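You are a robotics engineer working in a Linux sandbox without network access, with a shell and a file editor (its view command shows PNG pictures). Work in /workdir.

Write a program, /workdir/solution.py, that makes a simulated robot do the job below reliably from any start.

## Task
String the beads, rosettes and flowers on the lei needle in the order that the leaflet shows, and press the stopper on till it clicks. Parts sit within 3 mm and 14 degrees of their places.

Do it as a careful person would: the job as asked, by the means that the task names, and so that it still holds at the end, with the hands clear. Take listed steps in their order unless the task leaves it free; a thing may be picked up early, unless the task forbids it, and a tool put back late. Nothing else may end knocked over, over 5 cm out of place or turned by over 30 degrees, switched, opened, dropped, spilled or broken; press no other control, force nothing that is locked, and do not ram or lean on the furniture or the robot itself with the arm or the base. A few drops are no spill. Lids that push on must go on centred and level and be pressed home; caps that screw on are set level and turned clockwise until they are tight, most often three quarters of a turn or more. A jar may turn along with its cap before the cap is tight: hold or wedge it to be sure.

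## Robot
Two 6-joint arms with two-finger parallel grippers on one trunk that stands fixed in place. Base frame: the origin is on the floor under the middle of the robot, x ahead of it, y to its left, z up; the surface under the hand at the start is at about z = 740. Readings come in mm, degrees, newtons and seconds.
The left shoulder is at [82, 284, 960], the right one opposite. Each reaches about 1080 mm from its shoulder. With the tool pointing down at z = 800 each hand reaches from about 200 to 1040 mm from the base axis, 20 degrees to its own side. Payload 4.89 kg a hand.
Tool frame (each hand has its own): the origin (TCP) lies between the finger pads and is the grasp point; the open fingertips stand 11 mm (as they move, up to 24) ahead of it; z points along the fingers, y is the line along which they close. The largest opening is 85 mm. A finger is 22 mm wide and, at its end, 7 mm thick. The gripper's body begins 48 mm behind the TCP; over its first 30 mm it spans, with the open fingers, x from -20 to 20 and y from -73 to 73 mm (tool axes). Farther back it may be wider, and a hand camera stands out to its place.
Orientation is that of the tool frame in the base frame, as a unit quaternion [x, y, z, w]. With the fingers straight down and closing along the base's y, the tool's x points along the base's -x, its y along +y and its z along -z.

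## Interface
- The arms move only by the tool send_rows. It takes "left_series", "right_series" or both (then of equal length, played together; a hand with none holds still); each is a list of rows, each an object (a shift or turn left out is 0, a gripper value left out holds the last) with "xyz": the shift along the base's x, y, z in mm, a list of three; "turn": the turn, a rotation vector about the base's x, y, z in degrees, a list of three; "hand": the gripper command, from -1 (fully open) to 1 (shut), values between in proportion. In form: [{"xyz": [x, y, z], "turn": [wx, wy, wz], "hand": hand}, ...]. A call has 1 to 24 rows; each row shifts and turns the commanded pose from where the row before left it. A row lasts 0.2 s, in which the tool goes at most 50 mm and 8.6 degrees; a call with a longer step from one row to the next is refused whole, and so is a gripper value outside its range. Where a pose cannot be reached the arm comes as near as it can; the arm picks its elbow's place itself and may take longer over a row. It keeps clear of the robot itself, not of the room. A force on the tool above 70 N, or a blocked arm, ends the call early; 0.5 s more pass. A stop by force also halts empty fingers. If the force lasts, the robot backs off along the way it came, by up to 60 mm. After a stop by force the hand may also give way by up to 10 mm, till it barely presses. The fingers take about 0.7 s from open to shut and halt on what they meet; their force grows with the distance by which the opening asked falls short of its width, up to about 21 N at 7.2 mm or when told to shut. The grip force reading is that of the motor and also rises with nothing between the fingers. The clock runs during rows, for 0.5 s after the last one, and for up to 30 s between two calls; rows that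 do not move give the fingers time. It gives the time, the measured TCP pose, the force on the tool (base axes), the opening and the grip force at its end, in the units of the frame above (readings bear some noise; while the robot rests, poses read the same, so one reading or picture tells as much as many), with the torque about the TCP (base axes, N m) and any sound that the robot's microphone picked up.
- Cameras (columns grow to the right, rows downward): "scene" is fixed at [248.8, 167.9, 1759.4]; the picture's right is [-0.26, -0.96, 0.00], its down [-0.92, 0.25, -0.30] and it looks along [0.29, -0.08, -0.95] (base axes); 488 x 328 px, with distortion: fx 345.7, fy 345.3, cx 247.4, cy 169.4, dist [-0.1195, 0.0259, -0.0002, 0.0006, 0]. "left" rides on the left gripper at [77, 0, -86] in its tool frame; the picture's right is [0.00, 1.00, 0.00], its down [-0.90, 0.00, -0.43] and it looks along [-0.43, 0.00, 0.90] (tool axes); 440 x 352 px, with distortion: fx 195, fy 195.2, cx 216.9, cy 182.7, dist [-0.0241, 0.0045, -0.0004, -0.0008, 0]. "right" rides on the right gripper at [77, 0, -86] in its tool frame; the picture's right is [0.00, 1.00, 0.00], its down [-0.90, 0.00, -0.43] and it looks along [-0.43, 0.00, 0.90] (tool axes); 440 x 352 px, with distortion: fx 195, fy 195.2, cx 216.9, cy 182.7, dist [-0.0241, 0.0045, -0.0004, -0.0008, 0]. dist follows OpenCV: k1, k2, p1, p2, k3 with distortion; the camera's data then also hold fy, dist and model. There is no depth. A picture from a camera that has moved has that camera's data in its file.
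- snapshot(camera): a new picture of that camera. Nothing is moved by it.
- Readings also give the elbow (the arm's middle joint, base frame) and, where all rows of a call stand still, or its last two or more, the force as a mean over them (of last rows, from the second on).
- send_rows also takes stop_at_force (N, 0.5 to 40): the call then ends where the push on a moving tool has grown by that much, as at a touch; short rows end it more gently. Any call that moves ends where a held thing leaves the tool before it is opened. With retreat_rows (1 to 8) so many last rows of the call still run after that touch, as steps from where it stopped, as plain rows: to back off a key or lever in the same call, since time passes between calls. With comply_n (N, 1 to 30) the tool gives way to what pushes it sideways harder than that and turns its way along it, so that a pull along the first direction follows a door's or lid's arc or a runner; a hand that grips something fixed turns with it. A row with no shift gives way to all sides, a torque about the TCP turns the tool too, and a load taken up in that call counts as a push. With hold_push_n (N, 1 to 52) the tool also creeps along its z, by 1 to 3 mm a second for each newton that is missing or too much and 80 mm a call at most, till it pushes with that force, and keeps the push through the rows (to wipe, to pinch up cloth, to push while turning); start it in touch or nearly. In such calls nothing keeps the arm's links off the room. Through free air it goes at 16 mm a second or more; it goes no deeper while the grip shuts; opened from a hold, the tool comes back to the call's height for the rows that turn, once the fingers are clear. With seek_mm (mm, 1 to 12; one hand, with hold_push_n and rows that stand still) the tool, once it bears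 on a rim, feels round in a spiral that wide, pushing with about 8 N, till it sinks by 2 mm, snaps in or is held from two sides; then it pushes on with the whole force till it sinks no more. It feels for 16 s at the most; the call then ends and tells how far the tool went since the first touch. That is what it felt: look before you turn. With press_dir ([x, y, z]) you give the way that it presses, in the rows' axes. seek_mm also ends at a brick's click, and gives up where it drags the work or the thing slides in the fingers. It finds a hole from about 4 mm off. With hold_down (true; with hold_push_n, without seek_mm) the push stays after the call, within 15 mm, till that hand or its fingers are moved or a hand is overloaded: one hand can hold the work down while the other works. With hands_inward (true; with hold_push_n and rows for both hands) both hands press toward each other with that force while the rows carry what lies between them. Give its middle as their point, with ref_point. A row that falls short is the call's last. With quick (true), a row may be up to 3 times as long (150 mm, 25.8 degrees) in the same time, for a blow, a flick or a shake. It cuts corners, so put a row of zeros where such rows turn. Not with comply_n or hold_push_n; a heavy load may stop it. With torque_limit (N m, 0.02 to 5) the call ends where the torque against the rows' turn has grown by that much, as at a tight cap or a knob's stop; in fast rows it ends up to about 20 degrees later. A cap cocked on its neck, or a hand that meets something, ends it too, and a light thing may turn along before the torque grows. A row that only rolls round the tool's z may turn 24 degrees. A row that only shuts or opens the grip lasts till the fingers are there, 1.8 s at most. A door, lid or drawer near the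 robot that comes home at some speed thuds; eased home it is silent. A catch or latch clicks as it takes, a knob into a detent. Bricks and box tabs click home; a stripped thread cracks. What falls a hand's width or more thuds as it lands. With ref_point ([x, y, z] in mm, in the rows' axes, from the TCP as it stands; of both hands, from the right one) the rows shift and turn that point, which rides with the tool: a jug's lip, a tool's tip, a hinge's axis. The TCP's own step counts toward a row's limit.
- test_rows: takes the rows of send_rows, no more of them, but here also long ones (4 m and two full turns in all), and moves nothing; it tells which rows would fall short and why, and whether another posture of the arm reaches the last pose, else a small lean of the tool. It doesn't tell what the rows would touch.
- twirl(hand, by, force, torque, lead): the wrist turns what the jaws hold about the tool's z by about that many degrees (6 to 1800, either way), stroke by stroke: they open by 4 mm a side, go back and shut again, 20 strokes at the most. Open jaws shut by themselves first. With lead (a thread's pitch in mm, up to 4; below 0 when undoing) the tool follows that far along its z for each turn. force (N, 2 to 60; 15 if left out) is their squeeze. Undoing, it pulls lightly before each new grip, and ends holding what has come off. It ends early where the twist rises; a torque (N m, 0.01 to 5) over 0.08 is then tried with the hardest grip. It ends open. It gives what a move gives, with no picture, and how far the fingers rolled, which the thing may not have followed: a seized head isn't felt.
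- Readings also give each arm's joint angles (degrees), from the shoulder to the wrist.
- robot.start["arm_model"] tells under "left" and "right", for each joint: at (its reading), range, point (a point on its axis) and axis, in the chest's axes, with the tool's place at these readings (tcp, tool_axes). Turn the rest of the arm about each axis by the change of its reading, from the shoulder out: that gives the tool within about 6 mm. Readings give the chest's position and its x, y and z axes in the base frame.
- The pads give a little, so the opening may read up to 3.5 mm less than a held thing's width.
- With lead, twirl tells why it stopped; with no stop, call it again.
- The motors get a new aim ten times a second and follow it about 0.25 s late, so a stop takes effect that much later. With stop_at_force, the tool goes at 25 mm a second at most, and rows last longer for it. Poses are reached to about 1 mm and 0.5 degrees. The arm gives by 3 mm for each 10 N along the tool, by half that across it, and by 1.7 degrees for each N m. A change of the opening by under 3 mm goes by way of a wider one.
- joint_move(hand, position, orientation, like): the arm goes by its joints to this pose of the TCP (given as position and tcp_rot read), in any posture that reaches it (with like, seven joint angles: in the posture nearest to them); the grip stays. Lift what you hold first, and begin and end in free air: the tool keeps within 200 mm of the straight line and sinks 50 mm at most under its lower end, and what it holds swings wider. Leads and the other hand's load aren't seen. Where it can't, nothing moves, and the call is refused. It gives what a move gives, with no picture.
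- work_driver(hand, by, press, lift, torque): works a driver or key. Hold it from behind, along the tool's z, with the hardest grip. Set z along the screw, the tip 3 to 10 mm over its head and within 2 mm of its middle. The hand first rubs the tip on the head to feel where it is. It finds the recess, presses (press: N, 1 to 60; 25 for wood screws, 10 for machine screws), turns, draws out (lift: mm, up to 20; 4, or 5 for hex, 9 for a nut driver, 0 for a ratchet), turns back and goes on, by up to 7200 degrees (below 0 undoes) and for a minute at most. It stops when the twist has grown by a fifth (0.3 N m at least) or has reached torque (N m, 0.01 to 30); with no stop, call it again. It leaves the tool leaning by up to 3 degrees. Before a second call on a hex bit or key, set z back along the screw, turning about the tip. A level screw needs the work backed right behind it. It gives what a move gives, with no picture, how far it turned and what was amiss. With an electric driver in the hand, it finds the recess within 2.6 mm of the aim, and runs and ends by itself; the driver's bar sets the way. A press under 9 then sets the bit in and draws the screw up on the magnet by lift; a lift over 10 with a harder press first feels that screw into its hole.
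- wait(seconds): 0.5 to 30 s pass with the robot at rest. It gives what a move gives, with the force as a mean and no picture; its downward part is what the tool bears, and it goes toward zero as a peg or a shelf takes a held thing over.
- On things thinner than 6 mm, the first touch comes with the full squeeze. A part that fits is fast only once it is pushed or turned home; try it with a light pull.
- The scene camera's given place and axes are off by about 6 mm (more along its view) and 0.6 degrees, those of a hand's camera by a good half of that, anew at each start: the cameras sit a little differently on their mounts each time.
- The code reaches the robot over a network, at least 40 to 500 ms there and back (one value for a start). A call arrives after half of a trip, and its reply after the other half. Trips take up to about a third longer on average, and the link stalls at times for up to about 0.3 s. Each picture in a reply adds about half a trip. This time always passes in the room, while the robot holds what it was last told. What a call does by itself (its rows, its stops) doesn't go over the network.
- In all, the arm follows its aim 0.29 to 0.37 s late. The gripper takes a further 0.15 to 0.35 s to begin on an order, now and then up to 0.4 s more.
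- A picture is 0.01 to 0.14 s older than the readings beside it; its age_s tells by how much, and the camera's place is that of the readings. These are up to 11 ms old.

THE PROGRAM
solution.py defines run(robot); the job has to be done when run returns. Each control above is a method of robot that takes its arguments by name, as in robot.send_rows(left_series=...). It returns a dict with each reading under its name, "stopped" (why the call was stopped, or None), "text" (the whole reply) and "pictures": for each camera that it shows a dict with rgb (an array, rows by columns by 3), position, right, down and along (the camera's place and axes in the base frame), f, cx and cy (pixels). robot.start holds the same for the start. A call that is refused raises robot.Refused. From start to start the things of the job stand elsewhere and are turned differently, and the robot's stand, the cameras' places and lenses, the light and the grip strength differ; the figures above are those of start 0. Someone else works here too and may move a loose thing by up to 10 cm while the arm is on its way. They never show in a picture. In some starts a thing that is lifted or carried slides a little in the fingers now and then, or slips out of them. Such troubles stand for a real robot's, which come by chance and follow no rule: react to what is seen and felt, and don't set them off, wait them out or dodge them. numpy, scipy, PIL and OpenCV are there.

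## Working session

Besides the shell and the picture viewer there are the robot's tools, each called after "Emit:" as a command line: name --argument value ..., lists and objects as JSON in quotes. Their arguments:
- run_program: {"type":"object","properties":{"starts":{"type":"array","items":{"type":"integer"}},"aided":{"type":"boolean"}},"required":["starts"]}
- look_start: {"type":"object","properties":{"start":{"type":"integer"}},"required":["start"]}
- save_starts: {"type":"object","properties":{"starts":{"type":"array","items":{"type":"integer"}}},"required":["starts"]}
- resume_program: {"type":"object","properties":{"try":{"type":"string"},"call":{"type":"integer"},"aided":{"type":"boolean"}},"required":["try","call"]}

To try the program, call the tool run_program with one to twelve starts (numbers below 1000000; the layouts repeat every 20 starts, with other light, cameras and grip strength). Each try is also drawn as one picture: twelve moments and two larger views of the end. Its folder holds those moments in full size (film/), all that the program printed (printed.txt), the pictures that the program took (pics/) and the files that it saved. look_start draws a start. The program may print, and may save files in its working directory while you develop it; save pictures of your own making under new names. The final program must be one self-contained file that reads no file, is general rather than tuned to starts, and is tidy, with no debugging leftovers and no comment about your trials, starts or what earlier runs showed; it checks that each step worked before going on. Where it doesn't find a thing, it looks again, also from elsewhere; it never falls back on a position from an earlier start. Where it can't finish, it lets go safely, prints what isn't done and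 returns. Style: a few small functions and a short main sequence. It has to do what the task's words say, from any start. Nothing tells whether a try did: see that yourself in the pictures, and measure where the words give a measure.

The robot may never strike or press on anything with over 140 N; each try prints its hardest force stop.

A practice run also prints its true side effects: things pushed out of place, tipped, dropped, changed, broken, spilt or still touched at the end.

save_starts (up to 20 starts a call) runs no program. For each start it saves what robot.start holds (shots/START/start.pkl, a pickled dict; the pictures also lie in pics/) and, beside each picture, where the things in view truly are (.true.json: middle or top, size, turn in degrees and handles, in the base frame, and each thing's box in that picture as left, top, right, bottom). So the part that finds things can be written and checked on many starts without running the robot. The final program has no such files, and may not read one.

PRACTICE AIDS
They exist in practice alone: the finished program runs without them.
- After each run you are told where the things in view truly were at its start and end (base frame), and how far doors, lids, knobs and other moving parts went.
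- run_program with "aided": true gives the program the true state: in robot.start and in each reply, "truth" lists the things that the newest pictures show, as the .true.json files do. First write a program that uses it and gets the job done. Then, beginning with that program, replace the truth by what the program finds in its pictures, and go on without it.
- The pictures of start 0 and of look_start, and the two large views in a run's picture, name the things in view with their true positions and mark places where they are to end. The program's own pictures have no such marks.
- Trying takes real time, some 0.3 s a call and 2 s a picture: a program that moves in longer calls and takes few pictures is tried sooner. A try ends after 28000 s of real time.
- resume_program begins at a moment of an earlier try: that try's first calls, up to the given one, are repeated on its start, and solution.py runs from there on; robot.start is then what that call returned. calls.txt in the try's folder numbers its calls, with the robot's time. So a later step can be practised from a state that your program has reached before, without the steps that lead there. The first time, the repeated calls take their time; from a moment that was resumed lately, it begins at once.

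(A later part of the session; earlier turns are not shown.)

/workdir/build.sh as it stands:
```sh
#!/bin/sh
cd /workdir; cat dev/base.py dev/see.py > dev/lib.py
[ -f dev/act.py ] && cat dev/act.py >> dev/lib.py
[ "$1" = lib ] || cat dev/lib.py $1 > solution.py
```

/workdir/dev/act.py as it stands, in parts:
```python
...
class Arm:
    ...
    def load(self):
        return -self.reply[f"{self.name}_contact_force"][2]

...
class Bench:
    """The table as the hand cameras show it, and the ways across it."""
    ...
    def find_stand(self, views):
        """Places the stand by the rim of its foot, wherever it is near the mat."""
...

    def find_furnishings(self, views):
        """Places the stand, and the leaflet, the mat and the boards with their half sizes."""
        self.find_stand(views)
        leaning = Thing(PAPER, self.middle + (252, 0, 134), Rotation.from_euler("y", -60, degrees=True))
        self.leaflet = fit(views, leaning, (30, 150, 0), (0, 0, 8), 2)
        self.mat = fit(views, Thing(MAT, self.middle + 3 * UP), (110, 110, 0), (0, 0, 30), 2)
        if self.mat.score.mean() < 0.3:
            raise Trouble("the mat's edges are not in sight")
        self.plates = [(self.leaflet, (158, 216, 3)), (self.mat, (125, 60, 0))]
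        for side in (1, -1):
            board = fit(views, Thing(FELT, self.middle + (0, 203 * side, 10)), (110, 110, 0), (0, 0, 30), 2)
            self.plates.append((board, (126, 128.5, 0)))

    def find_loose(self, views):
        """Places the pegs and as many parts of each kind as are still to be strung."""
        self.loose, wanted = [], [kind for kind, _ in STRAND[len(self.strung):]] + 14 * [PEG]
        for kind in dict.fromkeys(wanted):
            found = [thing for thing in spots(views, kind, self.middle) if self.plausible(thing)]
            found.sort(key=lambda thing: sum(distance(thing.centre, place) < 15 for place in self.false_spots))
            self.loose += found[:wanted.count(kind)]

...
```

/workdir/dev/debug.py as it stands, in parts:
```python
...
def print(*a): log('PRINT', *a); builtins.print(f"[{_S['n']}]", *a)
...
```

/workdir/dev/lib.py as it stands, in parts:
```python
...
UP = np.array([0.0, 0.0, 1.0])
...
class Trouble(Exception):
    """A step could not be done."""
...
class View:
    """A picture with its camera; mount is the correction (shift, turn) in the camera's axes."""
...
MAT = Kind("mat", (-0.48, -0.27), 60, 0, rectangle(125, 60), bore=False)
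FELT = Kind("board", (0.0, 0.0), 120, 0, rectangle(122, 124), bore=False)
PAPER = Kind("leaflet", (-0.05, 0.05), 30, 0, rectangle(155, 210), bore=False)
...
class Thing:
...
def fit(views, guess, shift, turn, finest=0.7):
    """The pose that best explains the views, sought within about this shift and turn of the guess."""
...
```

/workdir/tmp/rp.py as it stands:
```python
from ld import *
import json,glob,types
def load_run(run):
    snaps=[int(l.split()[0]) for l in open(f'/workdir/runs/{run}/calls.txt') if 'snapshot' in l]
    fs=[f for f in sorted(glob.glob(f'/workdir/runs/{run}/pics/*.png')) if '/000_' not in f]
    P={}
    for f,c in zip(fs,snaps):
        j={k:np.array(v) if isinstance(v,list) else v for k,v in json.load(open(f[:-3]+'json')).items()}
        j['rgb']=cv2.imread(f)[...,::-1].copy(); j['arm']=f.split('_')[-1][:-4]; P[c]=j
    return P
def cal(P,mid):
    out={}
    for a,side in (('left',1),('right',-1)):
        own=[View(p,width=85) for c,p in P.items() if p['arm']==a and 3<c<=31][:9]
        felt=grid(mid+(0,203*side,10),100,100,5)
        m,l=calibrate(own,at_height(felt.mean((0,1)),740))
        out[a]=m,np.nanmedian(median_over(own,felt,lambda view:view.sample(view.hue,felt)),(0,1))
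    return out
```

```bash
cd /workdir; sed -n 381,723p dev/act.py; cat tmp/tail_rest.py; cat tmp/leaf2.py; cat dev/debug.py
```

```text
def three_views(bench, arm, poses):
    for pose in islice(poses, 3):
        bench.go(arm, pose, 85.0)
        yield arm.look()


def inspect(bench, arm, guess):
    """Looks closely at a part from three sides, or six if it does not stand, and gives its pose."""
    poses, kind, views = viewpoints(bench, arm, guess.centre), guess.kind, []
    for _ in range(2):
        views += three_views(bench, arm, poses)
        standing = fit_part(views, Thing(kind, guess.centre), (6, 6, 9), (0, 0, 120 * kind.flat))
        part = best_tilted(bench, views, standing)
        if part.score.mean() < standing.score.mean() + 0.035 or tilt(kind, part.axis) < 10 - 3 * kind.flat:
            part = standing
            break
    if np.median(part.score) < (0.7 if kind is ROSETTE else 0.28):
        bench.false_spots.append(guess.centre)
        raise Trouble(f"the {kind.name} is not where it was")
    return part


def grip_options(bench, part):
    """Ways to grip the part, handiest first: how awkward each is, the part's width across it, and the pose."""
    kind, options = part.kind, []
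    yaws = [(yaw, 2 * kind.extent if kind.flat else kind.width) for yaw in np.arange(-135, 136, 7.5)]
    if kind.flat and tilt(kind, part.axis) < 50:
        yaws += [(wrap(part.yaw + angle), kind.width) for angle in range(kind.narrow, 360, kind.period)]
    failed = [yaw for place, yaw in bench.failed_grips if distance(place, part.centre) < 12]
    for (yaw, width), pitch in product(yaws, (0, 10, -10, SLANT, -25, -40)):
        cost = 0.06 * abs(yaw) + 0.5 * abs(pitch) + 70 * (width != kind.width) + 999 * (abs(yaw) > 140)
        cost += sum(50 for other in failed if abs(other - yaw) < 30)
        standing_pitch, deepest = 0, 4.5 + 0.05 * abs(pitch) * kind.flat
        if tilt(kind, part.axis) > 1:
            standing_pitch, awkward = righting(kind, attitude(yaw, pitch).inv().apply(part.axis))
            cost += (1 + 2 * kind.flat) * awkward
        elif kind.flat and pitch == SLANT and bench.tip[2] - bench.stack_top > 80:
            cost -= 45
        for aside, depth in product((0, 3, -3, 6, -6), np.arange(deepest, 1.4, -0.75 if kind.flat else -1.5)):
            off_centre = (1.5 + 5 * kind.flat) * abs(aside) + 5 * (deepest - depth)
            fall = -aside * np.sin(np.radians(standing_pitch))  # when it is set down, as a finger lands first
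            options.append((cost + off_centre + 3 * fall, width, (aside, 0, fingertip(width) - depth), yaw, pitch))
    for cost, width, local, yaw, pitch in sorted(options):
        yield cost, width, pose_with(local, part.centre, yaw, pitch)


def choose_grip(bench, arm, part):
    """The handiest free pose in which to close the fingers on the part, and the part's width there."""
    best, least, rooms = None, np.inf, {}
    for cost, width, pose in grip_options(bench, part):
        if cost >= least:
            break
        if width not in rooms:
            boxes = hand_boxes(width + 12, width)
            rooms[width] = bench.room(arm, boxes), bench.room(arm, boxes + [(-3, -3, 0), (3, 3, 0)])
        room, spare_room = rooms[width]
        cost += 40 * max(1 - room(pose), 0)
        if cost < least and room(pose) > -2:
            cost += 5 * max(1 - spare_room(pose), 0) + 10 * max(4 - room(backed_off(pose)), 0)
            if cost < least:
                best, least = (pose, width), cost
    if best is None:
        raise Trouble(f"the fingers have no room at the {part.kind.name}")
    return best


def take_up(arm, part):
    """Shuts the fingers on the part and lifts it a little; lets go if it has flipped or brings something along."""
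    arm.grip(0.0)
    if arm.width > 0.7 * part.kind.width:
        arm.held = arm.to_tool(part)
        arm.held.centre[1] = 0
        arm.move(shifted(arm.aim, 14 * UP), 5)
        if arm.load < 2.3:
            return
        arm.move(shifted(arm.aim, -13 * UP), 5)
    arm.release()
    raise Trouble(f"the {part.kind.name} does not come away cleanly")


def pick(bench, arm, part):
    """Grips the part and lifts it; True if it is held so that it can be threaded."""
    kind, (pose, width) = part.kind, choose_grip(bench, arm, part)
    bench.go(arm, backed_off(pose), width + 12)
    arm.move(backed_off(pose, 14), 10)
    arm.trim(0.8)
    if not is_still_there(arm.look(), part, 3):
        raise Trouble(f"the {kind.name} has moved")
    bench.failed_grips.append((part.centre, pose[3]))
    if not arm.move(pose, 3, stop_at_force=4):
        if distance(arm.position, pose[:3]) > 3:
            raise Trouble(f"the fingers met something beside the {kind.name}")
        arm.move(backed_off(arm.aim, 2))
    elif kind.flat:
        arm.trim(1.2)
    take_up(arm, part)
    arm.move(shifted(backed_off(pose), 8 * UP), 12)
    bench.failed_grips.pop()
    if kind.flat and part.centre[2] > bench.table + 18:
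        bench.loose.append(Thing(PEG, at_height(part.centre, bench.table + 14)))
    return tilt(kind, part.axis) < 1 and width == kind.width and abs(arm.width - width) < 3


def set_down(bench, arm):
    """Stands the held part, as upright as the wrist allows, on a free place of the table."""
    held, balls = arm.held, bench.obstacles()[:, :3]
    pitch = righting(held.kind, held.axis)[0]
    yaw = 90 * arm.side * (pitch < -20)
    room = bench.room(arm, hand_boxes(arm.width + 12, arm.width, held))
    near_side = np.array([bench.middle[0] - 215, 0.5 * bench.middle[1] + 110 * arm.side, bench.table])

    def freedom(place):
        return min(distance(balls, place).min(), 90) + room(pose_with(held.centre, place + 80 * UP, yaw, pitch))

    place = max(grid(near_side, 30, 90, 30).reshape(-1, 3), key=freedom)
    pose = pose_with(held.centre, place + (held.kind.height / 2 - 3) * UP, yaw, pitch)
    bench.go(arm, shifted(pose, 45 * UP))
    arm.move(shifted(pose, 20 * UP), 5, stop_at_force=4)
    if not arm.move(pose, 1.2, stop_at_force=2.5):
        arm.move(shifted(arm.aim, 0.7 * UP))
    bench.loose.insert(0, Thing(held.kind, place + held.kind.height / 2 * UP))
    arm.release()
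    arm.move(shifted(arm.aim, 45 * UP), 15)


def fetch(bench, kind):
    """Gets a part of this kind into a hand, upright; one that lies badly is first stood on a free place."""
    for _ in range(5):
        guess = next((thing for thing in bench.loose if thing.kind is kind), None)
        if guess is None:
            raise Trouble(f"no {kind.name} is in sight")
        arm = bench.arm_for(guess)
        part = inspect(bench, arm, guess)
        bench.loose = [thing for thing in bench.loose
                       if thing is not guess and distance(thing.centre[:2], part.centre[:2]) > 8]
        if pick(bench, arm, part):
            return arm
        set_down(bench, arm)
    raise Trouble(f"the {kind.name} does not stand up")


# ---------------------------------------------------------------- threading

POKES = [*np.zeros((2, 3)), *about_z(30).apply(circle(1.5, 6)), *circle(2.7, 6)]  # places round the tip to try


def over_needle(bench, arm, gap, yaw, pitch, offset=(0, 0, 0)):
    """The pose in which the held part's underside is so far above the needle's tip."""
    centre = bench.tip + about_z(yaw).apply(offset) + (arm.held.kind.height / 2 + gap) * UP
    return pose_with(arm.held.centre, centre, yaw, pitch)


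def approach_needle(bench, arm, yaw, pitch):
    """Measures the stand from both sides, brings the held part over the tip and gives the view from there."""
    sides = [over_needle(bench, arm, 22, yaw, 0, (25, aside, 0)) for aside in (45, -45)]
    expected, views = bench.tip, []
    for pose in sorted(sides, key=lambda pose: distance(pose, arm.aim)):
        while arm.reach_left(pose) < 5:
            pose = shifted(pose, 5 * unit(at_height(arm.base - pose[:3], 0)))
        bench.go(arm, pose)
        views.append(arm.look())
    bench.find_stand(views)
    if distance(bench.tip, expected) < 12:
        bench.go(arm, over_needle(bench, arm, 16, yaw, pitch))
        if is_still_there(view := arm.look(), bench.stand, 4):
            return view
    raise Trouble("the needle stand has moved")


def held_as_seen(arm, view):
    """The held part, moved to where the view shows it if it has clearly slid along the finger pads."""
    held = arm.to_base(arm.held)
    places = held.centre + np.arange(-12, 12.1, 0.25)[:, None] * heading(arm.pose[3])
    scores = agreement(view, held.kind, places, np.tile(held.turn.as_matrix(), (len(places), 1, 1)), 0.9)
    seen = Thing(held.kind, places[np.argmax(scores)], held.turn, scores.max())
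    slide = view.apart(seen.centre, held.centre) if seen.score > 0.35 else 0
    if (held.kind.flat and seen.score < 0.25) or slide > 6.5 or abs(arm.width - held.kind.width) > 3:
        raise Trouble(f"the {held.kind.name} has shifted too far in the fingers")
    return arm.to_tool(seen) if slide > 2.2 else arm.held


def set_on_needle(bench, arm, part_yaw):
    """Feels the held part's hole onto the tip, with the part turned as it is to lie."""
    kind, yaw, pitch = arm.held.kind, -5.0 * arm.side, righting(arm.held.kind, arm.held.axis)[0]
    if kind.flat:
        yaw += wrap(arm.pose[3] + part_yaw - arm.to_base(arm.held).yaw - yaw, kind.period)
    held_as_seen(arm, approach_needle(bench, arm, yaw, pitch))
    depth = 6 if kind is STOPPER else 13
    for poke in POKES:
        if arm.move(over_needle(bench, arm, 6, yaw, pitch, poke), 3, stop_at_force=3.5):
            arm.trim(0.4)
            if arm.move(over_needle(bench, arm, -depth, yaw, pitch, poke), 1, stop_at_force=3.5):
                return
        higher = bench.tip[2] + kind.height / 2 - arm.to_base(arm.held).centre[2]  # as the touch tells
        if abs(higher) > 2:
            arm.held.centre += arm.turn.apply(np.clip(higher, -7, 7) * UP, inverse=True)
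        arm.move(np.r_[at_height(arm.aim, over_needle(bench, arm, 10, yaw, pitch)[2]), arm.aim[3:]], 5)
        arm.held = held_as_seen(arm, arm.look())
    raise Trouble(f"the {kind.name} does not go onto the needle")


def depth_left(bench, arm):
    """How far the hand may sink before the part or a finger nears the stack, or the tip nears the gripper's body."""
    held, fingers = arm.to_base(arm.held), arm.turn.apply(UP)
    corners = arm.position + arm.turn.apply([(x, 0, fingertip(arm.width)) for x in (11, -11)])
    under_fingers = bench.stack_top - GLASS.height * (held.kind is ROSETTE)  # round a rosette they pass the bead
    tip_room = (74 if arm.aim[4] > SLANT - 3 else 36) + (bench.tip - arm.position) @ fingers
    return min(held.centre[2] - held.kind.height / 2 - bench.stack_top - 1.5,
               corners[:, 2].min() - under_fingers - 3, tip_room / -fingers[2])


def look_down_needle(bench, arm):
    bench.go(arm, np.r_[bench.tip + 44 * UP, arm.aim[3], 0])
    return arm.look()


def lies_on_top(bench, arm, kind):
    """Whether, seen from above, this part hides what lay uppermost on the needle."""
    view, ring = look_down_needle(bench, arm), at_height(bench.tip, bench.stack_top - 1) + circle(5.0)
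    hue = np.median(view.sample(view.hue, ring[None])[0], axis=0) - view.cast
    return distance(hue, kind.hue) < distance(hue, (bench.strung[-1] if bench.strung else BRASS).hue)


def leave_needle(bench, arm):
    arm.move(np.r_[at_height(arm.aim, max(arm.aim[2], bench.tip[2] + 44)), arm.aim[3:]], 20)


def thread(bench, arm, part_yaw):
    """Takes the held part down the needle as far as the hand can go, lets go and checks the result."""
    kind = arm.held.kind
    set_on_needle(bench, arm, part_yaw)
    if kind is STOPPER:
        arm.move(shifted(arm.aim, -10 * UP), 0.6, stop_at_force=20)
    else:
        arm.move(shifted(arm.aim, -depth_left(bench, arm) * UP), 5, stop_at_force=6)
    arm.release()
    leave_needle(bench, arm)
    if not lies_on_top(bench, arm, kind):
        raise Trouble(f"the {kind.name} does not show on the needle")


def yaw_miss(bench, arm, wanted, within):
    """How far the part on the needle is turned from its place, or 0 if that is little; in doubt it looks closely."""
    def miss_in(views):
        miss = wrap(fit_part(views, wanted, (2, 2, 0), (0, 0, 25)).yaw - wanted.yaw, wanted.kind.period)
        return miss * (abs(miss) > within)

    if not miss_in([look_down_needle(bench, arm)]):
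        return 0
    return miss_in(list(three_views(bench, arm, viewpoints(bench, arm, wanted.centre))))


def straighten(bench, kind, yaw, attempt):
    """Checks the yaw of the flat part uppermost on the needle; if it is off, grips the part there and turns it."""
    arm = min(bench.arms, key=lambda arm: distance(arm.position, bench.tip))
    wanted = Thing(kind, at_height(bench.tip, bench.stack_top + kind.height / 2), about_z(bench.mat.yaw + yaw))
    if not (off := yaw_miss(bench, arm, wanted, 8 + 2 * attempt)):
        return
    hand_yaw = wrap(wanted.yaw + kind.narrow + 5 * arm.side, kind.period) - 5 * arm.side
    local = (0, 0, fingertip(kind.width) - (8 if kind is ROSETTE else -5.5))  # a flower has no room under it
    pose = pose_with(local, wanted.centre, hand_yaw + off, 35)
    bench.go(arm, np.r_[at_height(pose, bench.tip[2] + 44), pose[3:]], kind.width + 12)
    if arm.move(shifted(pose, 12 * UP), 5, stop_at_force=4):
        arm.trim(0.6)
        if not arm.move(pose, 2, stop_at_force=3):
            arm.move(backed_off(arm.aim, 2))
        arm.grip(0.0)
        arm.move(shifted(arm.aim, 3 * UP))  # or it would drag the part below round with it
        arm.move(arm.aim + pose_with(local, wanted.centre, hand_yaw, 35) - pose)
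        arm.release()
    leave_needle(bench, arm)
    raise Trouble(f"the {kind.name} lay {abs(off):.0f} degrees off its place")


def press_home(bench, attempt):
    """Unless the stopper has clicked, grips it from another side, which sets it straight, and presses again."""
    if any(arm.clicked for arm in bench.arms):
        return
    arm = bench.arm_for(bench.stand)
    pose = pose_with((fingertip(STOPPER.width) - 6) * UP, bench.tip, -90 * arm.side * (1 - attempt % 2))
    bench.go(arm, backed_off(pose, 22), STOPPER.width + 12)
    arm.trim(0.5)
    if arm.move(pose, 3, stop_at_force=4):
        arm.grip(0.0)
        arm.move(shifted(pose, -(8 + 2 * attempt) * UP), 0.6, stop_at_force=22 + 4 * attempt)
        arm.release()
    leave_needle(bench, arm)
    if not arm.clicked:
        raise Trouble("the stopper has not clicked")


# ---------------------------------------------------------------- the job

def clear_hands(bench):
    """Backs the hands off, sets down what they hold and parks them."""
    for arm in bench.arms:
        if distance(arm.position[:2], bench.tip[:2]) < 20:
            leave_needle(bench, arm)
        elif arm.position[2] < bench.table + 50:
            arm.move(backed_off(arm.aim), 10)
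        if arm.held:
            set_down(bench, arm)
        bench.park(arm)


def add_to_strand(bench, kind, yaw, attempt):
    """Gets one part onto the needle; after a mishap, begins with a fresh look at everything."""
    if attempt:
        clear_hands(bench)
        bench.look_again(attempt - 1)
        if lies_on_top(bench, bench.arm_for(bench.stand), kind):
            return
    thread(bench, fetch(bench, kind), bench.mat.yaw + yaw)


def persist(tries, step, *arguments):
    """Repeats a step until it works; the step is told the number of the attempt."""
    for attempt in range(tries - 1):
        try:
            return step(*arguments, attempt)
        except Trouble as trouble:
            print(f"Trying again: {trouble}.")
    return step(*arguments, tries - 1)


def run(robot):
    bench = Bench(robot)
    try:
        persist(3, bench.first_look)
        for kind, yaw in STRAND:
            persist(8, add_to_strand, bench, kind, yaw)
            if kind.flat:
                persist(4, straighten, bench, kind, yaw)
            bench.strung.append(kind)
        persist(3, press_home, bench)
    except (Trouble, robot.Refused) as trouble:
        print(f"Not done: {trouble}; {len(bench.strung)} of {len(STRAND)} parts are on the needle.")
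    try:
        if bench.stand:
            persist(3, lambda attempt: clear_hands(bench))
    except (Trouble, robot.Refused) as trouble:
        print(f"The hands are not parked: {trouble}.")

def _job(robot):
    bench = Bench(robot); bench.strung = [k for k, _ in STRAND[:4]]
    persist(3, bench.first_look)
    for kind, yaw in STRAND[4:]:
        persist(8, add_to_strand, bench, kind, yaw)
        if kind.flat:
            persist(4, straighten, bench, kind, yaw)
        bench.strung.append(kind)
    persist(3, press_home, bench); clear_hands(bench)
_run = _job
_thread = thread
def thread(bench, arm, yaw): return _thread(bench, arm, yaw + 17 * (arm.held.kind in (PINK, PURPLE, BLUE)))
from ld import *
import re,glob
ims=[]
for s in (21,26,30,33,35,37,38):
    run=sorted(r for r in glob.glob(f'../runs/01*_start{s}') if glob.glob(r+'/pics.pkl'))[-1]
    R=pickle.load(open(run+'/pics.pkl','rb')); L=open(run+'/log.txt').read()
    m=re.search(r'<leaflet \[(.*?)\] ax\[(.*?)\] yaw(\S+)',L); c=np.array(m.group(1).split(),float); T=about_z(float(m.group(3)))*Rotation.from_euler('y',-60,degrees=True)
    G=c+T.apply(grid(np.zeros(3),158,216,0.9).reshape(-1,3)).reshape(grid(np.zeros(3),158,216,0.9).shape); G=G[::-1,::-1]
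    best=None
    for p in R['pics']:
        V=View(p,R['mount']['left' if p['position'][1]>c[1] else 'right'],85); u=V.sample(V.unhidden,G[::8,::8]).mean(); sc=u**4/distance(V.eye,c)
        if best is None or sc>best[0]: best=(sc,V)
    V=best[1]; im=cv2.remap(V.picture['rgb'],V.project(G).astype(np.float32),None,cv2.INTER_CUBIC); cv2.putText(im,str(s),(5,20),0,.7,(255,0,0),2); ims.append(im)
save('o',tile(ims,3))


# ================================================================ practice only
import pickle, time, traceback, functools, builtins, sys
np.set_printoptions(precision=2, suppress=True, linewidth=200)
_LOG = open('log.txt', 'w'); _S = {'n': 0, 'clock': 0, 'pic': 0, 'truth': None, 'depth': 0, 'in': None, 'fits': []}; _PICS = []; _EV = []
def log(*a):
    _LOG.write(f"[{_S['n']:4d} {_S['clock']:6.1f}] " + ' ' * _S['depth'] + ' '.join(str(x) for x in a) + '\n'); _LOG.flush()
def print(*a): log('PRINT', *a); builtins.print(f"[{_S['n']}]", *a)
def _show(x):
    if isinstance(x, Thing): return f"<{x.kind.name} {x.centre} ax{x.axis} yaw{x.yaw:.0f} s{np.round(x.score, 2)}>"
    if isinstance(x, Kind): return x.name
    if isinstance(x, Arm): return x.name
    if isinstance(x, (Bench, View)) or callable(x): return ''
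    if isinstance(x, (list, tuple)): return '[' + ','.join(_show(y) for y in x) + ']' if not (x and isinstance(x[0], View)) else 'pics' + str([v.picture.get('id') for v in x])
    return str(x)
def _true(t):
    word = {'purple': 'flower', 'blue': 'flower', 'pink': 'flower', 'needle': 'stand'}.get(t.kind.name.split()[0], t.kind.name.split()[0])
    c = [u for u in (_S['truth'] or []) if word in u['name'] and ('board' in u['name']) == (word == 'board')]
    if not c: return ''
    u = min(c, key=lambda u: np.linalg.norm(np.array(u['centre']) - t.centre))
    return f"TRUE err{t.centre - u['centre']} yaw{u.get('yaw')} tilt{u.get('tilt')}"
class _Robot:
    def __init__(s, r): s.r = r; s.start = r.start; s.Refused = r.Refused
    def snapshot(s, camera):
        r = s.r.snapshot(camera=camera); _S['n'] += 1; p = r['pictures'][camera]; p['id'] = len(_PICS); p['call'] = _S['n']; _PICS.append(p)
        if 'truth' in r: _S['truth'] = p['truth'] = r['truth']
        return r
    def __getattr__(s, name):
        def call(**k):
            r = getattr(s.r, name)(**k); _S['n'] += 1; _S['clock'] = r.get('clock', _S['clock'])
            hands = [h for h in ('left', 'right') if h + '_series' in k]
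            o = {a: b for a, b in k.items() if 'series' not in a}
            if len(hands) == 1:
                h = hands[0]
                log('   >', h[0], len(k[h + '_series']), o or '', np.array(r[h + '_position']), 'F', np.array(r[h + '_contact_force']), 'w', r[h + '_grip_width'], r[h + '_grip_force'],
                    'STOP ' + str(r['stopped'])[:60] if r['stopped'] else '', *[l[:150] for l in r['text'].split('\n') if 'heard' in l or 'reach' in l])
            elif r['stopped'] or 'reach' in r['text']: log('   > both', r['stopped'], *[l[:150] for l in r['text'].split('\n') if 'reach' in l])
            return r
        return call
def _wrap(f, name):
    @functools.wraps(f)
    def g(*a, **k):
        quiet = name in ('fit', 'needle_line', 'choose_grip', 'calibrate')
        if not quiet: log(name, *[_show(x) for x in a])
        _S['depth'] += 1; was = _S['in']
        if not quiet: _S['in'] = name
        try: r = f(*a, **k)
        finally: _S['depth'] -= 1; _S['in'] = was
        if name == 'fit': _S['fits'] = (_S['fits'] if np.ndim(a[1].score) or tilt(a[1].kind, a[1].axis) > 1 else []) + [(_show(a[0]), r.score.mean())]
        if name == 'fit' and _S['in'] != 'inspect': log('fit', _show(a[0]), _show(r), 'd', r.centre - a[1].centre, _true(r))
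        elif name == 'fit': pass
        elif name == 'inspect': log('=inspect', _S['fits'][-1][0], _show(r), _true(r), 'gain', round(max(f[1] for f in _S['fits'][1:]) - _S['fits'][0][1], 3))
        elif name in ('pick',): log('=held', _show([x for x in a if isinstance(x, Arm)][0].held))
        elif name == 'find_loose': log('=stock', a[0].table, *[_show(t) for t in a[0].loose if t.kind is not PEG], sum(t.kind is PEG for t in a[0].loose))
        elif r is not None and not isinstance(r, Arm): log('=' + name, _show(r))
        if name == 'calibrate': _EV.append(r)
        return r
    return g
for _n in 'fit needle_line calibrate inspect choose_grip pick set_down fetch approach_needle held_as_seen set_on_needle thread lies_on_top straighten press_home clear_hands'.split():
    if _n in globals(): globals()[_n] = _wrap(globals()[_n], _n)
Bench.find_loose = _wrap(Bench.find_loose, 'find_loose')
_init = Bench.__init__
def _binit(s, r): _init(s, r); _S['bench'] = s
Bench.__init__ = _binit
_run = run
def run(robot):
    t = time.process_time()
    try: _run(_Robot(robot))
    except Exception: log(traceback.format_exc()); builtins.print(traceback.format_exc()[-900:])
    b = _S['bench']; log('cpu', time.process_time() - t, 'rss', __import__('resource').getrusage(0).ru_maxrss // 1024)
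    pickle.dump({'pics': _PICS, 'mount': {a.name: a.mount for a in b.arms}, 'cast': {a.name: a.cast for a in b.arms}}, open('pics.pkl', 'wb'))
```

```bash
cd /workdir; ps aux --sort=-rss | head -8 | cut -c1-200; wc tmp/insp_new*.txt; tail -3 tmp/insp_new.txt; cat tmp/insp.py | head -50; cat tmp/mat1.py; free -m
```

```text
USER       PID %CPU %MEM    VSZ   RSS TTY      STAT START   TIME COMMAND
root         1  0.4  0.3  66012 13868 ?        S<Ll Dec22   3:10 /process_api --firecracker-init --addr 0.0.0.0:2024 --max-ws-buffer-size 32768 --block-local-connections --log-vsock-port 5002 --contro
agent     1316  0.0  0.1   7112  4204 ?        R    06:27   0:00 ps aux --sort=-rss
agent      444  0.0  0.0   6016  3484 ?        Ss   Dec22   0:00 bash /dev/fd/3
agent     1318  0.0  0.0   7696  3376 ?        S    06:27   0:00 cut -c1-200
agent     1317  0.0  0.0   7696  3260 ?        S    06:27   0:00 head -8
  65 1171 5713 tmp/insp_new.txt
   0    0    0 tmp/insp_new2.txt
  65 1171 5713 total
019_start38 716 purple  3 tilt 90 90 err [-0.11 -0.48  0.39] dy 0 med 0.54 gain 0.31 
rosette 87 mean [ 0.31 -0.11  0.36 -0.03  1.84  0.01] sd [0.85 0.53 0.39 0.29 0.1  0.02] min [-1.96 -1.32 -0.51 -0.73  1.52  0.  ] max [1.47 0.8  1.44 0.66 2.08 0.11]
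flower 73 mean [-0.43  0.07  1.09 -0.1   0.78  0.01] sd [0.54 0.53 0.39 0.73 0.07 0.  ] min [-1.55 -1.05 -0.3  -1.78  0.67  0.  ] max [0.89 1.21 2.   2.2  0.96 0.03]
from ld import *
import types,sys
K={k.name:k for k in (ROSETTE,PURPLE,BLUE,PINK)}
b=types.SimpleNamespace(table=740.05); E={'rosette':[],'flower':[]}
for run,c0,name,pics,mount,cast,g,t in pickle.load(open('insp.pkl','rb')):
    kind=K[name]
    for n in (3,6):
        V=[View(p,mount,85,cast) for p in pics[:n]]
        st=fit_part(V,Thing(kind,g),(6,6,9),(0,0,120)); p=best_tilted(b,V,st); gain=p.score.mean()-st.score.mean()
        if gain<0.035 or tilt(kind,p.axis)<7: p=st; break
    err=p.centre-t['centre']; tl=tilt(kind,p.axis); tt=min(t.get('tilt',0),180-t.get('tilt',0)); ok=np.median(p.score)>=(0.7 if kind is ROSETTE else .28)
    dy=wrap(p.yaw-t['yaw'],kind.period)
    if tt<3 and tl<1 and ok and np.abs(err).max()<3: E['rosette' if kind is ROSETTE else 'flower'].append([*err,dy,np.median(p.score),gain])
    else: print(run,c0,name[:7],len(V),'tilt',tt,round(tl),'err',err,'dy',round(dy),'med',np.median(p.score).round(2),'gain',gain.round(2),'' if ok else 'REJ')
for k,e in E.items(): e=np.array(e); print(k,len(e),'mean',e.mean(0),'sd',e.std(0),'min',e.min(0),'max',e.max(0))
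from rp import *
def trial(tag,V,mid,true):
    out=[]
    for kind,z,t in ((MAT,3,true[0]),(FELT,10,true[1]),(FELT,10,true[2])):
        bad=0;sc=[];ey=[]
        for _ in range(4):
            g=np.r_[t[:2],740+z]+110*heading(np.array(RANDOM.uniform(0,360)))
            f=fit(V,Thing(kind,g,about_z(t[2]+RANDOM.uniform(-25,25))),(110,110,0),(0,0,30),2)
            e=wrap(f.yaw-t[2],180 if kind is MAT else 90); ok=distance(f.centre[:2],t[:2])<5 and abs(e)<2; bad+=not ok; sc.append(f"{f.score.mean():.2f}{'' if ok else '!'}"); ey.append(abs(e))
        out.append(' '.join(sc)+f" y{max(ey):.1f}")
    print(tag,*out,sep=' | ',flush=True)
P=load_run('021_start52'); C=pickle.load(open('c52.pkl','rb'))
V=[View(p,C[p['arm']][0],85,C[p['arm']][1]) for c,p in P.items() if 194<=c<=208][:10]
trial('52 moved',V,None,np.array([(663,-148,40),(512,-12,47),(760,-351,21.)]))
for s,x,y in ((41,620,10),(43,570,110),(47,770,60),(48,670,110),(52,670,-40),(54,620,-40),(55,720,-40),(56,720,60),(59,770,10)):
    P=load_run(f'021_start{s}'); C=cal(P,np.array([x,y,740.]))
    V=[View(p,C[p['arm']][0],85,C[p['arm']][1]) for c,p in P.items() if 16<c<=31]
    trial(s,V,None,np.array([(x,y,0),(x,y+203,0),(x,y-203,0.)] if s!=41 else [(620,10,0),(624,221,-3),(622,-196,1.)]))
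               total        used        free      shared  buff/cache   available
Mem:            3987         795        1795          13        1636        3191
Swap:              0           0           0
```

```bash
cd /workdir; python - <<'E'
s=open('dev/act.py').read()
old=s[s.index("    def find_furnishings(self, views):"):s.index("    def find_loose(self, views):")]
new='''    def find_plate(self, views, kind, offset):
        """The best of several fits of the mat or a board, which lies about so far from the middle."""
        fits = [fit(views, Thing(kind, self.middle + offset), (far, far, 0), (0, 0, 30), 2) for far in (40, 110, 110)]
        return max(fits, key=lambda plate: plate.score.sum())

    def find_furnishings(self, views):
        """Places the stand, and the leaflet, the mat and the boards with their half sizes."""
        self.find_stand(views)
        leaning = Thing(PAPER, self.middle + (252, 0, 134), Rotation.from_euler("y", -60, degrees=True))
        self.leaflet = fit(views, leaning, (30, 150, 0), (0, 0, 8), 2)
        self.mat = self.find_plate(views, MAT, 3 * UP)
        self.plates = [(self.leaflet, (158, 216, 3)), (self.mat, (125, 60, 0))]
        self.plates += [(self.find_plate(views, FELT, (0, aside, 10)), (126, 128.5, 0)) for aside in (203, -203)]
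        if np.sort(self.mat.score)[-2] < 0.3:
            raise Trouble("the mat's edges are not in sight")

'''
open('dev/act.py','w').write(s.replace(old,new))
E
./build.sh lib; cat > tmp/mat2.py <<'E'
from rp import *
import types
def trial(tag,V,mid):
    b=types.SimpleNamespace(middle=np.array(mid,float)); out=[]
    for kind,off in ((MAT,3*UP),(FELT,(0,203,10)),(FELT,(0,-203,10))):
        for _ in range(2):
            f=Bench.find_plate(b,V,kind,off); out.append(f"{f.centre[:2].round()} y{f.yaw:.1f} s{np.sort(f.score)[-2]:.2f}")
    print(tag,*out,sep=' | ',flush=True)
P=load_run('021_start52'); C=pickle.load(open('c52.pkl','rb'))
V=[View(p,C[p['arm']][0],85,C[p['arm']][1]) for c,p in P.items() if 194<=c<=208][:10]
trial('52 moved',V,(670,-40,740))
for s,x,y in ((41,620,10),(43,570,110),(47,770,60),(48,670,110),(52,670,-40),(59,770,10)):
    P=load_run(f'021_start{s}'); C=cal(P,np.array([x,y,740.]))
    V=[View(p,C[p['arm']][0],85,C[p['arm']][1]) for c,p in P.items() if 16<c<=31]
    trial(s,V,(x,y,740))
E
cd tmp; time python mat2.py; cat insp_new2.txt | tail -3
```

```text
52 moved | [ 662. -148.] y39.6 s0.68 | [ 662. -148.] y39.5 s0.69 | [514. -12.] y46.9 s0.60 | [514. -12.] y46.8 s0.60 | [ 761. -350.] y20.8 s0.65 | [ 761. -349.] y20.7 s0.64
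41 | [620.  10.] y-0.3 s0.70 | [620.  10.] y-0.2 s0.70 | [623. 220.] y-3.1 s0.71 | [623. 220.] y-3.1 s0.71 | [ 623. -197.] y1.1 s0.70 | [ 623. -197.] y1.0 s0.70
43 | [570. 111.] y-0.3 s0.57 | [570. 111.] y-0.4 s0.57 | [570. 315.] y0.2 s0.65 | [570. 314.] y0.3 s0.65 | [571. -92.] y-0.1 s0.62 | [571. -92.] y-0.1 s0.62
47 | [769.  60.] y-0.2 s0.57 | [769.  60.] y-0.2 s0.57 | [768. 262.] y0.2 s0.66 | [768. 262.] y0.2 s0.66 | [ 771. -143.] y-0.3 s0.69 | [ 771. -143.] y-0.2 s0.69
48 | [670. 110.] y-0.2 s0.59 | [670. 110.] y-0.1 s0.59 | [668. 313.] y-0.1 s0.64 | [668. 313.] y-0.0 s0.64 | [671. -92.] y-0.2 s0.66 | [671. -92.] y-0.2 s0.66
52 | [669. -39.] y0.4 s0.61 | [669. -39.] y0.4 s0.61 | [672. 164.] y0.2 s0.64 | [672. 164.] y0.2 s0.64 | [ 670. -242.] y-0.3 s0.64 | [ 670. -242.] y-0.4 s0.64
59 | [769.  10.] y-0.1 s0.62 | [769.  10.] y-0.1 s0.61 | [770. 213.] y-0.2 s0.69 | [770. 213.] y-0.2 s0.69 | [ 769. -193.] y0.0 s0.71 | [ 769. -193.] y0.1 s0.71
real	2m39.317s
user	2m32.124s
sys	0m1.151s
```

```bash
cd /workdir; cat tmp/tail_twist.py; cat tmp/insp_new2.txt | tail -5; ps aux | grep insp | head -2 | cut -c1-150
```

```text
# recovery test: some parts are let go on the way to the needle, some flats are threaded turned
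_send = Arm.send; _dropped = set(); _rng = None
def _dsend(s, rows, **options):
    global _rng
    b = _S['bench']; _rng = _rng or np.random.default_rng(int(s.robot.start['left_position'][0] * 10) + 1)
    i = len(b.strung)
    if s.held and not options and len(rows) > 5 and _S['in'] == 'approach_needle' and i not in _dropped and _rng.random() < (0.45 if s.held.kind.flat else 0.15):
        _dropped.add(i); k = int(_rng.integers(1, min(len(rows), 22))); rows = [dict(r) for r in rows[:k + 2]]
        rows[max(k - 2, 0)]['hand'] = 1 - 2 * (s.width + 20) / 85; held, s.held = s.held, None
        _send(s, rows); _send(s, [{'hand': 1.0}, {}]); s.aim, s.held = s.pose, held
        log('INJECT drop', held.kind.name, s.position); return _send(s, [{}])
    if s.held and _S['in'] == 'approach_needle': _dropped.add(i)
    return _send(s, rows, **options)
Arm.send = _dsend
_thread = thread
def thread(bench, arm, yaw):
    if arm.held.kind.flat and _rng.random() < 0.5:
        off = _rng.choice([-1, 1]) * _rng.uniform(13, 24); log('INJECT twist', round(off)); yaw += off
    return _thread(bench, arm, yaw)
agent     1368  0.0  0.0   4320  2624 ?        S    06:30   0:00 grep insp
```

```bash
cd /workdir; ./build.sh "dev/debug.py tmp/tail_twist.py"; python -c "import solution"; rm -f log.txt
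```

```text
(no output)
```

Emit:
run_program --starts '[30,35,37,38,48,52]' --aided true

```text
start 30: the program ran to its end; ended at 1083 s after 599 calls; force stops 0; side effects: none; picture: runs/024_start30/film.png
truly, at the start (base frame, mm): glass bead middle [469.0, 135.0, 747.0], turned 92.0 degrees; ribbon rosette middle [670.0, 148.0, 762.0], turned -73.0 degrees; lei flower middle [570.0, -310.0, 761.0], turned -56.0 degrees; pearl bead middle [636.0, -116.0, 757.0], turned 121.0 degrees; ribbon rosette middle [670.0, 240.0, 762.0], turned -22.0 degrees; lei flower middle [670.0, -225.0, 761.0], turned -5.0 degrees; glass bead middle [653.0, 309.0, 747.0], turned -71.0 degrees; ribbon rosette middle [570.0, 149.0, 762.0], turned 29.0 degrees; lei flower middle [570.0, -225.0, 761.0], turned 46.0 degrees; pearl bead middle [482.0, -4.0, 747.0], turned 44.0 degrees; ribbon rosette middle [570.0, 241.0, 762.0], turned 80.0 degrees; lei flower middle [670.0, -310.0, 761.0], turned 97.0 degrees; glass bead middle [518.0, 308.0, 747.0], turned 54.0 degrees; needle stopper middle [477.0, -345.0, 750.0], turned -144.0 degrees; lei needle stand middle [610.0, -40.0, 820.0], turned -90.0 degrees; strand cutting mat middle [620.0, -40.0, 741.0], turned -90.0 degrees
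truly, at the end (base frame, mm): glass bead middle [610.0, -40.0, 875.0], turned 88.0 degrees; ribbon rosette middle [609.0, -40.0, 835.0], turned 0.0 degrees; lei flower middle [609.0, -40.0, 791.0], turned -91.0 degrees; ribbon rosette middle [610.0, -40.0, 860.0], turned 44.0 degrees; lei flower middle [610.0, -40.0, 816.0], turned 48.0 degrees; ribbon rosette middle [610.0, -40.0, 786.0], turned -91.0 degrees; lei flower middle [610.0, -40.0, 841.0], turned 90.0 degrees; ribbon rosette middle [609.0, -40.0, 810.0], turned -45.0 degrees; lei flower middle [610.0, -40.0, 865.0], turned 135.0 degrees; needle stopper middle [610.0, -40.0, 895.0], turned -144.0 degrees; strand petal board middle [620.0, -243.0, 751.0], turned -90.0 degrees; strand rosette board middle [620.0, 163.0, 751.0], turned -90.0 degrees; lei needle stand middle [610.0, -40.0, 820.0], turned -90.0 degrees; strand cutting mat middle [620.0, -40.0, 741.0], turned -90.0 degrees
[136] Trying again: the purple flower lay 15 degrees off its place.
[185] Trying again: the rosette has slipped out of the fingers.
[257] Trying again: the blue flower has slipped out of the fingers.

start 35: the program ran to its end; ended at 1760 s after 951 calls; force stops 0; side effects: none; picture: runs/024_start35/film.png
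truly, at the start (base frame, mm): glass bead middle [673.0, 334.0, 747.0], turned 60.0 degrees; ribbon rosette middle [770.0, 148.0, 762.0], turned -73.0 degrees; lei flower middle [670.0, -310.0, 761.0], turned -56.0 degrees; pearl bead middle [614.0, 11.0, 750.0], turned -176.0 degrees; ribbon rosette middle [770.0, 240.0, 762.0], turned -22.0 degrees; lei flower middle [770.0, -225.0, 761.0], turned -5.0 degrees; glass bead middle [598.0, 147.0, 757.0], turned 28.0 degrees; ribbon rosette middle [670.0, 148.0, 762.0], turned 29.0 degrees; lei flower middle [670.0, -225.0, 761.0], turned 46.0 degrees; pearl bead middle [636.0, -167.0, 757.0], turned -61.0 degrees; ribbon rosette middle [670.0, 241.0, 762.0], turned 80.0 degrees; lei flower middle [770.0, -310.0, 761.0], turned 97.0 degrees; glass bead middle [567.0, -50.0, 747.0], turned 25.0 degrees; needle stopper middle [567.0, -117.0, 750.0], turned 147.0 degrees; strand petal board middle [720.0, -243.0, 751.0], turned -90.0 degrees; lei needle stand middle [710.0, -40.0, 820.0], turned -90.0 degrees
truly, at the end (base frame, mm): glass bead middle [709.0, -40.0, 825.0], turned -156.0 degrees; ribbon rosette middle [709.0, -40.0, 835.0], turned -1.0 degrees; lei flower middle [710.0, -40.0, 791.0], turned -89.0 degrees; ribbon rosette middle [709.0, -41.0, 860.0], turned -134.0 degrees; lei flower middle [709.0, -40.0, 816.0], turned -45.0 degrees; glass bead middle [710.0, -40.0, 875.0], turned 16.0 degrees; ribbon rosette middle [710.0, -40.0, 810.0], turned -44.0 degrees; lei flower middle [709.0, -41.0, 841.0], turned 88.0 degrees; pearl bead middle [709.0, -40.0, 850.0], turned -63.0 degrees; ribbon rosette middle [709.0, -40.0, 786.0], turned -89.0 degrees; lei flower middle [710.0, -41.0, 865.0], turned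 136.0 degrees; needle stopper middle [709.0, -41.0, 895.0], turned 154.0 degrees; strand petal board middle [720.0, -243.0, 751.0], turned -90.0 degrees; strand rosette board middle [720.0, 165.0, 751.0], turned -91.0 degrees; lei needle stand middle [709.0, -41.0, 820.0], turned -90.0 degrees; strand cutting mat middle [720.0, -40.0, 741.0], turned -90.0 degrees
[53] Trying again: the glass bead has slipped out of the fingers.
[123] Trying again: the rosette has slipped out of the fingers.
[165] Trying again: the rosette does not come away cleanly.
[270] Trying again: the purple flower lay 18 degrees off its place.
[323] Trying again: the rosette has slipped out of the fingers.
[452] Trying again: the blue flower lay 14 degrees off its place.
[559] Trying again: the rosette lay 23 degrees off its place.
[582] Trying again: the pink flower has slipped out of the fingers.
[622] Trying again: the pink flower does not come away cleanly.
[720] Trying again: the pink flower lay 21 degrees off its place.
[774] Trying again: the rosette has slipped out of the fingers.

start 37: the program ran to its end; ended at 1745 s after 957 calls; force stops 0; side effects: none; picture: runs/024_start37/film.png
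truly, at the start (base frame, mm): glass bead middle [422.0, 244.0, 747.0], turned 119.0 degrees; ribbon rosette middle [620.0, 198.0, 762.0], turned -73.0 degrees; lei flower middle [520.0, -261.0, 761.0], turned -56.0 degrees; pearl bead middle [690.0, -303.0, 757.0], turned -85.0 degrees; ribbon rosette middle [620.0, 290.0, 762.0], turned -22.0 degrees; lei flower middle [620.0, -176.0, 761.0], turned -5.0 degrees; glass bead middle [565.0, 372.0, 747.0], turned 88.0 degrees; ribbon rosette middle [520.0, 199.0, 762.0], turned 29.0 degrees; lei flower middle [520.0, -176.0, 761.0], turned 46.0 degrees; pearl bead middle [659.0, -31.0, 750.0], turned -86.0 degrees; ribbon rosette middle [520.0, 291.0, 762.0], turned 80.0 degrees; lei flower middle [620.0, -261.0, 761.0], turned 97.0 degrees; glass bead middle [664.0, 27.0, 750.0], turned -1.0 degrees; needle stopper middle [670.0, -214.0, 760.0], turned 58.0 degrees; strand petal board middle [570.0, -193.0, 751.0], turned -90.0 degrees; strand leaflet middle [849.0, -91.0, 873.0], turned -94.0 degrees
truly, at the end (base frame, mm): ribbon rosette middle [561.0, 12.0, 860.0], turned -135.0 degrees; lei flower middle [561.0, 12.0, 791.0], turned -179.0 degrees; ribbon rosette middle [561.0, 11.0, 835.0], turned 0.0 degrees; lei flower middle [561.0, 12.0, 816.0], turned -46.0 degrees; glass bead middle [561.0, 11.0, 875.0], turned 61.0 degrees; ribbon rosette middle [561.0, 12.0, 786.0], turned -90.0 degrees; lei flower middle [561.0, 12.0, 841.0], turned 91.0 degrees; ribbon rosette middle [561.0, 12.0, 810.0], turned -48.0 degrees; lei flower middle [561.0, 12.0, 865.0], turned 135.0 degrees; needle stopper middle [561.0, 12.0, 895.0], turned 65.0 degrees; strand rosette board middle [571.0, 213.0, 751.0], turned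 -90.0 degrees; strand petal board middle [570.0, -193.0, 751.0], turned -90.0 degrees
[49] Trying again: the glass bead has slipped out of the fingers.
[151] Trying again: the purple flower has slipped out of the fingers.
[249] Trying again: the purple flower lay 25 degrees off its place.
[302] Trying again: the rosette has slipped out of the fingers.
[396] Trying again: the rosette lay 22 degrees off its place.
[447] Trying again: the blue flower lay 17 degrees off its place.
[462] Trying again: the glass bead is not where it was.
[529] Trying again: the rosette has slipped out of the fingers.
[598] Trying again: the rosette lay 19 degrees off its place.
[680] Trying again: the pearl bead has slipped out of the fingers.
[830] Trying again: the rosette lay 20 degrees off its place.
[889] Trying again: the purple flower lay 16 degrees off its place.

start 38: the program ran to its end; ended at 1186 s after 693 calls; force stops 0; side effects: none; picture: runs/024_start38/film.png
truly, at the start (base frame, mm): glass bead middle [647.0, 27.0, 748.0], turned -68.0 degrees; ribbon rosette middle [770.0, 149.0, 762.0], turned -73.0 degrees; lei flower middle [670.0, -311.0, 761.0], turned -56.0 degrees; pearl bead middle [839.0, -328.0, 757.0], turned -127.0 degrees; ribbon rosette middle [770.0, 241.0, 762.0], turned -22.0 degrees; lei flower middle [770.0, -226.0, 761.0], turned -5.0 degrees; glass bead middle [837.0, 112.0, 757.0], turned -173.0 degrees; ribbon rosette middle [670.0, 149.0, 762.0], turned 29.0 degrees; lei flower middle [670.0, -226.0, 761.0], turned 46.0 degrees; pearl bead middle [567.0, -226.0, 747.0], turned 133.0 degrees; ribbon rosette middle [670.0, 241.0, 762.0], turned 80.0 degrees; lei flower middle [770.0, -311.0, 761.0], turned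 97.0 degrees; glass bead middle [786.0, -55.0, 750.0], turned 36.0 degrees; needle stopper middle [601.0, -320.0, 760.0], turned 162.0 degrees; strand petal board middle [720.0, -243.0, 751.0], turned -90.0 degrees; strand rosette board middle [720.0, 163.0, 751.0], turned -90.0 degrees
truly, at the end (base frame, mm): glass bead middle [711.0, -40.0, 825.0], turned 17.0 degrees; ribbon rosette middle [710.0, -40.0, 835.0], turned 0.0 degrees; lei flower middle [711.0, -40.0, 791.0], turned 0.0 degrees; pearl bead middle [711.0, -40.0, 801.0], turned -118.0 degrees; ribbon rosette middle [711.0, -40.0, 860.0], turned 46.0 degrees; lei flower middle [711.0, -40.0, 816.0], turned -44.0 degrees; glass bead middle [711.0, -40.0, 875.0], turned -174.0 degrees; ribbon rosette middle [711.0, -40.0, 810.0], turned -44.0 degrees; lei flower middle [710.0, -40.0, 841.0], turned 0.0 degrees; pearl bead middle [711.0, -40.0, 850.0], turned 138.0 degrees; ribbon rosette middle [711.0, -40.0, 786.0], turned -91.0 degrees; lei flower middle [710.0, -40.0, 865.0], turned 134.0 degrees; glass bead middle [711.0, -40.0, 776.0], turned 37.0 degrees; needle stopper middle [711.0, -40.0, 895.0], turned 116.0 degrees; strand petal board middle [720.0, -243.0, 751.0], turned -90.0 degrees; strand rosette board middle [720.0, 163.0, 751.0], turned -90.0 degrees
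[115] Trying again: the rosette lay 17 degrees off its place.
[228] Trying again: the rosette lay 17 degrees off its place.
[306] Trying again: the rosette has slipped out of the fingers.
[373] Trying again: the rosette lay 20 degrees off its place.
[425] Trying again: the pink flower lay 24 degrees off its place.
[506] Trying again: the rosette lay 18 degrees off its place.
[526] Trying again: the purple flower has slipped out of the fingers.
[592] Trying again: the purple flower lay 15 degrees off its place.
[640] Trying again: the stopper has slipped out of the fingers.

start 48: the program ran to its end; ended at 1089 s after 688 calls; force stops 0; side effects: none; picture: runs/024_start48/film.png
truly, at the start (base frame, mm): glass bead middle [777.0, 168.0, 750.0], turned 60.0 degrees; ribbon rosette middle [720.0, 298.0, 762.0], turned -73.0 degrees; lei flower middle [620.0, -161.0, 761.0], turned -56.0 degrees; pearl bead middle [530.0, -200.0, 747.0], turned -85.0 degrees; ribbon rosette middle [720.0, 390.0, 762.0], turned -22.0 degrees; lei flower middle [720.0, -76.0, 761.0], turned -5.0 degrees; glass bead middle [576.0, 132.0, 750.0], turned 112.0 degrees; ribbon rosette middle [620.0, 299.0, 762.0], turned 29.0 degrees; lei flower middle [620.0, -76.0, 761.0], turned 46.0 degrees; pearl bead middle [788.0, -119.0, 757.0], turned 167.0 degrees; ribbon rosette middle [620.0, 391.0, 762.0], turned 80.0 degrees; lei flower middle [720.0, -161.0, 761.0], turned 97.0 degrees; glass bead middle [835.0, 318.0, 748.0], turned 57.0 degrees; needle stopper middle [740.0, 142.0, 753.0], turned 69.0 degrees; strand rosette board middle [670.0, 313.0, 751.0], turned -90.0 degrees; lei needle stand middle [660.0, 110.0, 820.0], turned -90.0 degrees
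truly, at the end (base frame, mm): ribbon rosette middle [659.0, 109.0, 810.0], turned -45.0 degrees; lei flower middle [660.0, 110.0, 865.0], turned -43.0 degrees; pearl bead middle [660.0, 110.0, 850.0], turned -78.0 degrees; ribbon rosette middle [659.0, 110.0, 860.0], turned 45.0 degrees; lei flower middle [660.0, 110.0, 816.0], turned -45.0 degrees; glass bead middle [660.0, 109.0, 875.0], turned 137.0 degrees; ribbon rosette middle [660.0, 110.0, 835.0], turned 0.0 degrees; lei flower middle [660.0, 110.0, 841.0], turned 90.0 degrees; ribbon rosette middle [659.0, 109.0, 786.0], turned -91.0 degrees; lei flower middle [659.0, 109.0, 791.0], turned 89.0 degrees; needle stopper middle [660.0, 110.0, 895.0], turned 88.0 degrees; strand rosette board middle [670.0, 313.0, 751.0], turned -90.0 degrees; lei needle stand middle [660.0, 110.0, 820.0], turned -90.0 degrees; strand cutting mat middle [670.0, 110.0, 741.0], turned -90.0 degrees; strand petal board middle [670.0, -93.0, 751.0], turned -90.0 degrees
[112] Trying again: the purple flower has slipped out of the fingers.
[272] Trying again: the fingers met something beside the glass bead.
[330] Trying again: the glass bead is not where it was.
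[455] Trying again: the pink flower lay 13 degrees off its place.
[505] Trying again: the rosette has slipped out of the fingers.
[611] Trying again: the glass bead has slipped out of the fingers.

start 52: the program ran to its end; ended at 1536 s after 935 calls; force stops 0; side effects: none; picture: runs/024_start52/film.png
truly, at the start (base frame, mm): glass bead middle [773.0, -3.0, 750.0], turned 174.0 degrees; ribbon rosette middle [720.0, 149.0, 762.0], turned -73.0 degrees; lei flower middle [620.0, -311.0, 761.0], turned -56.0 degrees; pearl bead middle [572.0, -92.0, 750.0], turned -135.0 degrees; ribbon rosette middle [720.0, 241.0, 762.0], turned -22.0 degrees; lei flower middle [720.0, -226.0, 761.0], turned -5.0 degrees; glass bead middle [804.0, 128.0, 749.0], turned -158.0 degrees; ribbon rosette middle [620.0, 149.0, 762.0], turned 29.0 degrees; lei flower middle [620.0, -226.0, 761.0], turned 46.0 degrees; pearl bead middle [787.0, -278.0, 757.0], turned 50.0 degrees; ribbon rosette middle [620.0, 241.0, 762.0], turned 80.0 degrees; lei flower middle [720.0, -311.0, 761.0], turned 97.0 degrees; glass bead middle [719.0, 332.0, 747.0], turned 31.0 degrees; needle stopper middle [784.0, -317.0, 760.0], turned 78.0 degrees; strand petal board middle [670.0, -243.0, 751.0], turned -90.0 degrees; lei needle stand middle [660.0, -40.0, 820.0], turned -90.0 degrees
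truly, at the end (base frame, mm): glass bead middle [660.0, -38.0, 875.0], turned -152.0 degrees; ribbon rosette middle [661.0, -38.0, 860.0], turned 44.0 degrees; lei flower middle [660.0, -38.0, 865.0], turned -46.0 degrees; lei flower middle [661.0, -38.0, 841.0], turned 89.0 degrees; needle stopper middle [661.0, -38.0, 895.0], turned 164.0 degrees; strand petal board middle [670.0, -243.0, 751.0], turned -90.0 degrees; strand rosette board middle [670.0, 164.0, 751.0], turned -90.0 degrees; lei needle stand middle [661.0, -38.0, 820.0], turned -90.0 degrees; strand cutting mat middle [671.0, -39.0, 741.0], turned -90.0 degrees
[335] Trying again: the rosette has slipped out of the fingers.
[499] Trying again: the rosette has slipped out of the fingers.
[595] Trying again: the rosette lay 19 degrees off its place.
[617] Trying again: the purple flower has slipped out of the fingers.
[682] Trying again: the purple flower lay 23 degrees off its place.
[730] Trying again: the stopper has slipped out of the fingers.
[765] Trying again: the stopper has slipped out of the fingers.
[859] Trying again: the stopper has slipped out of the fingers.
```

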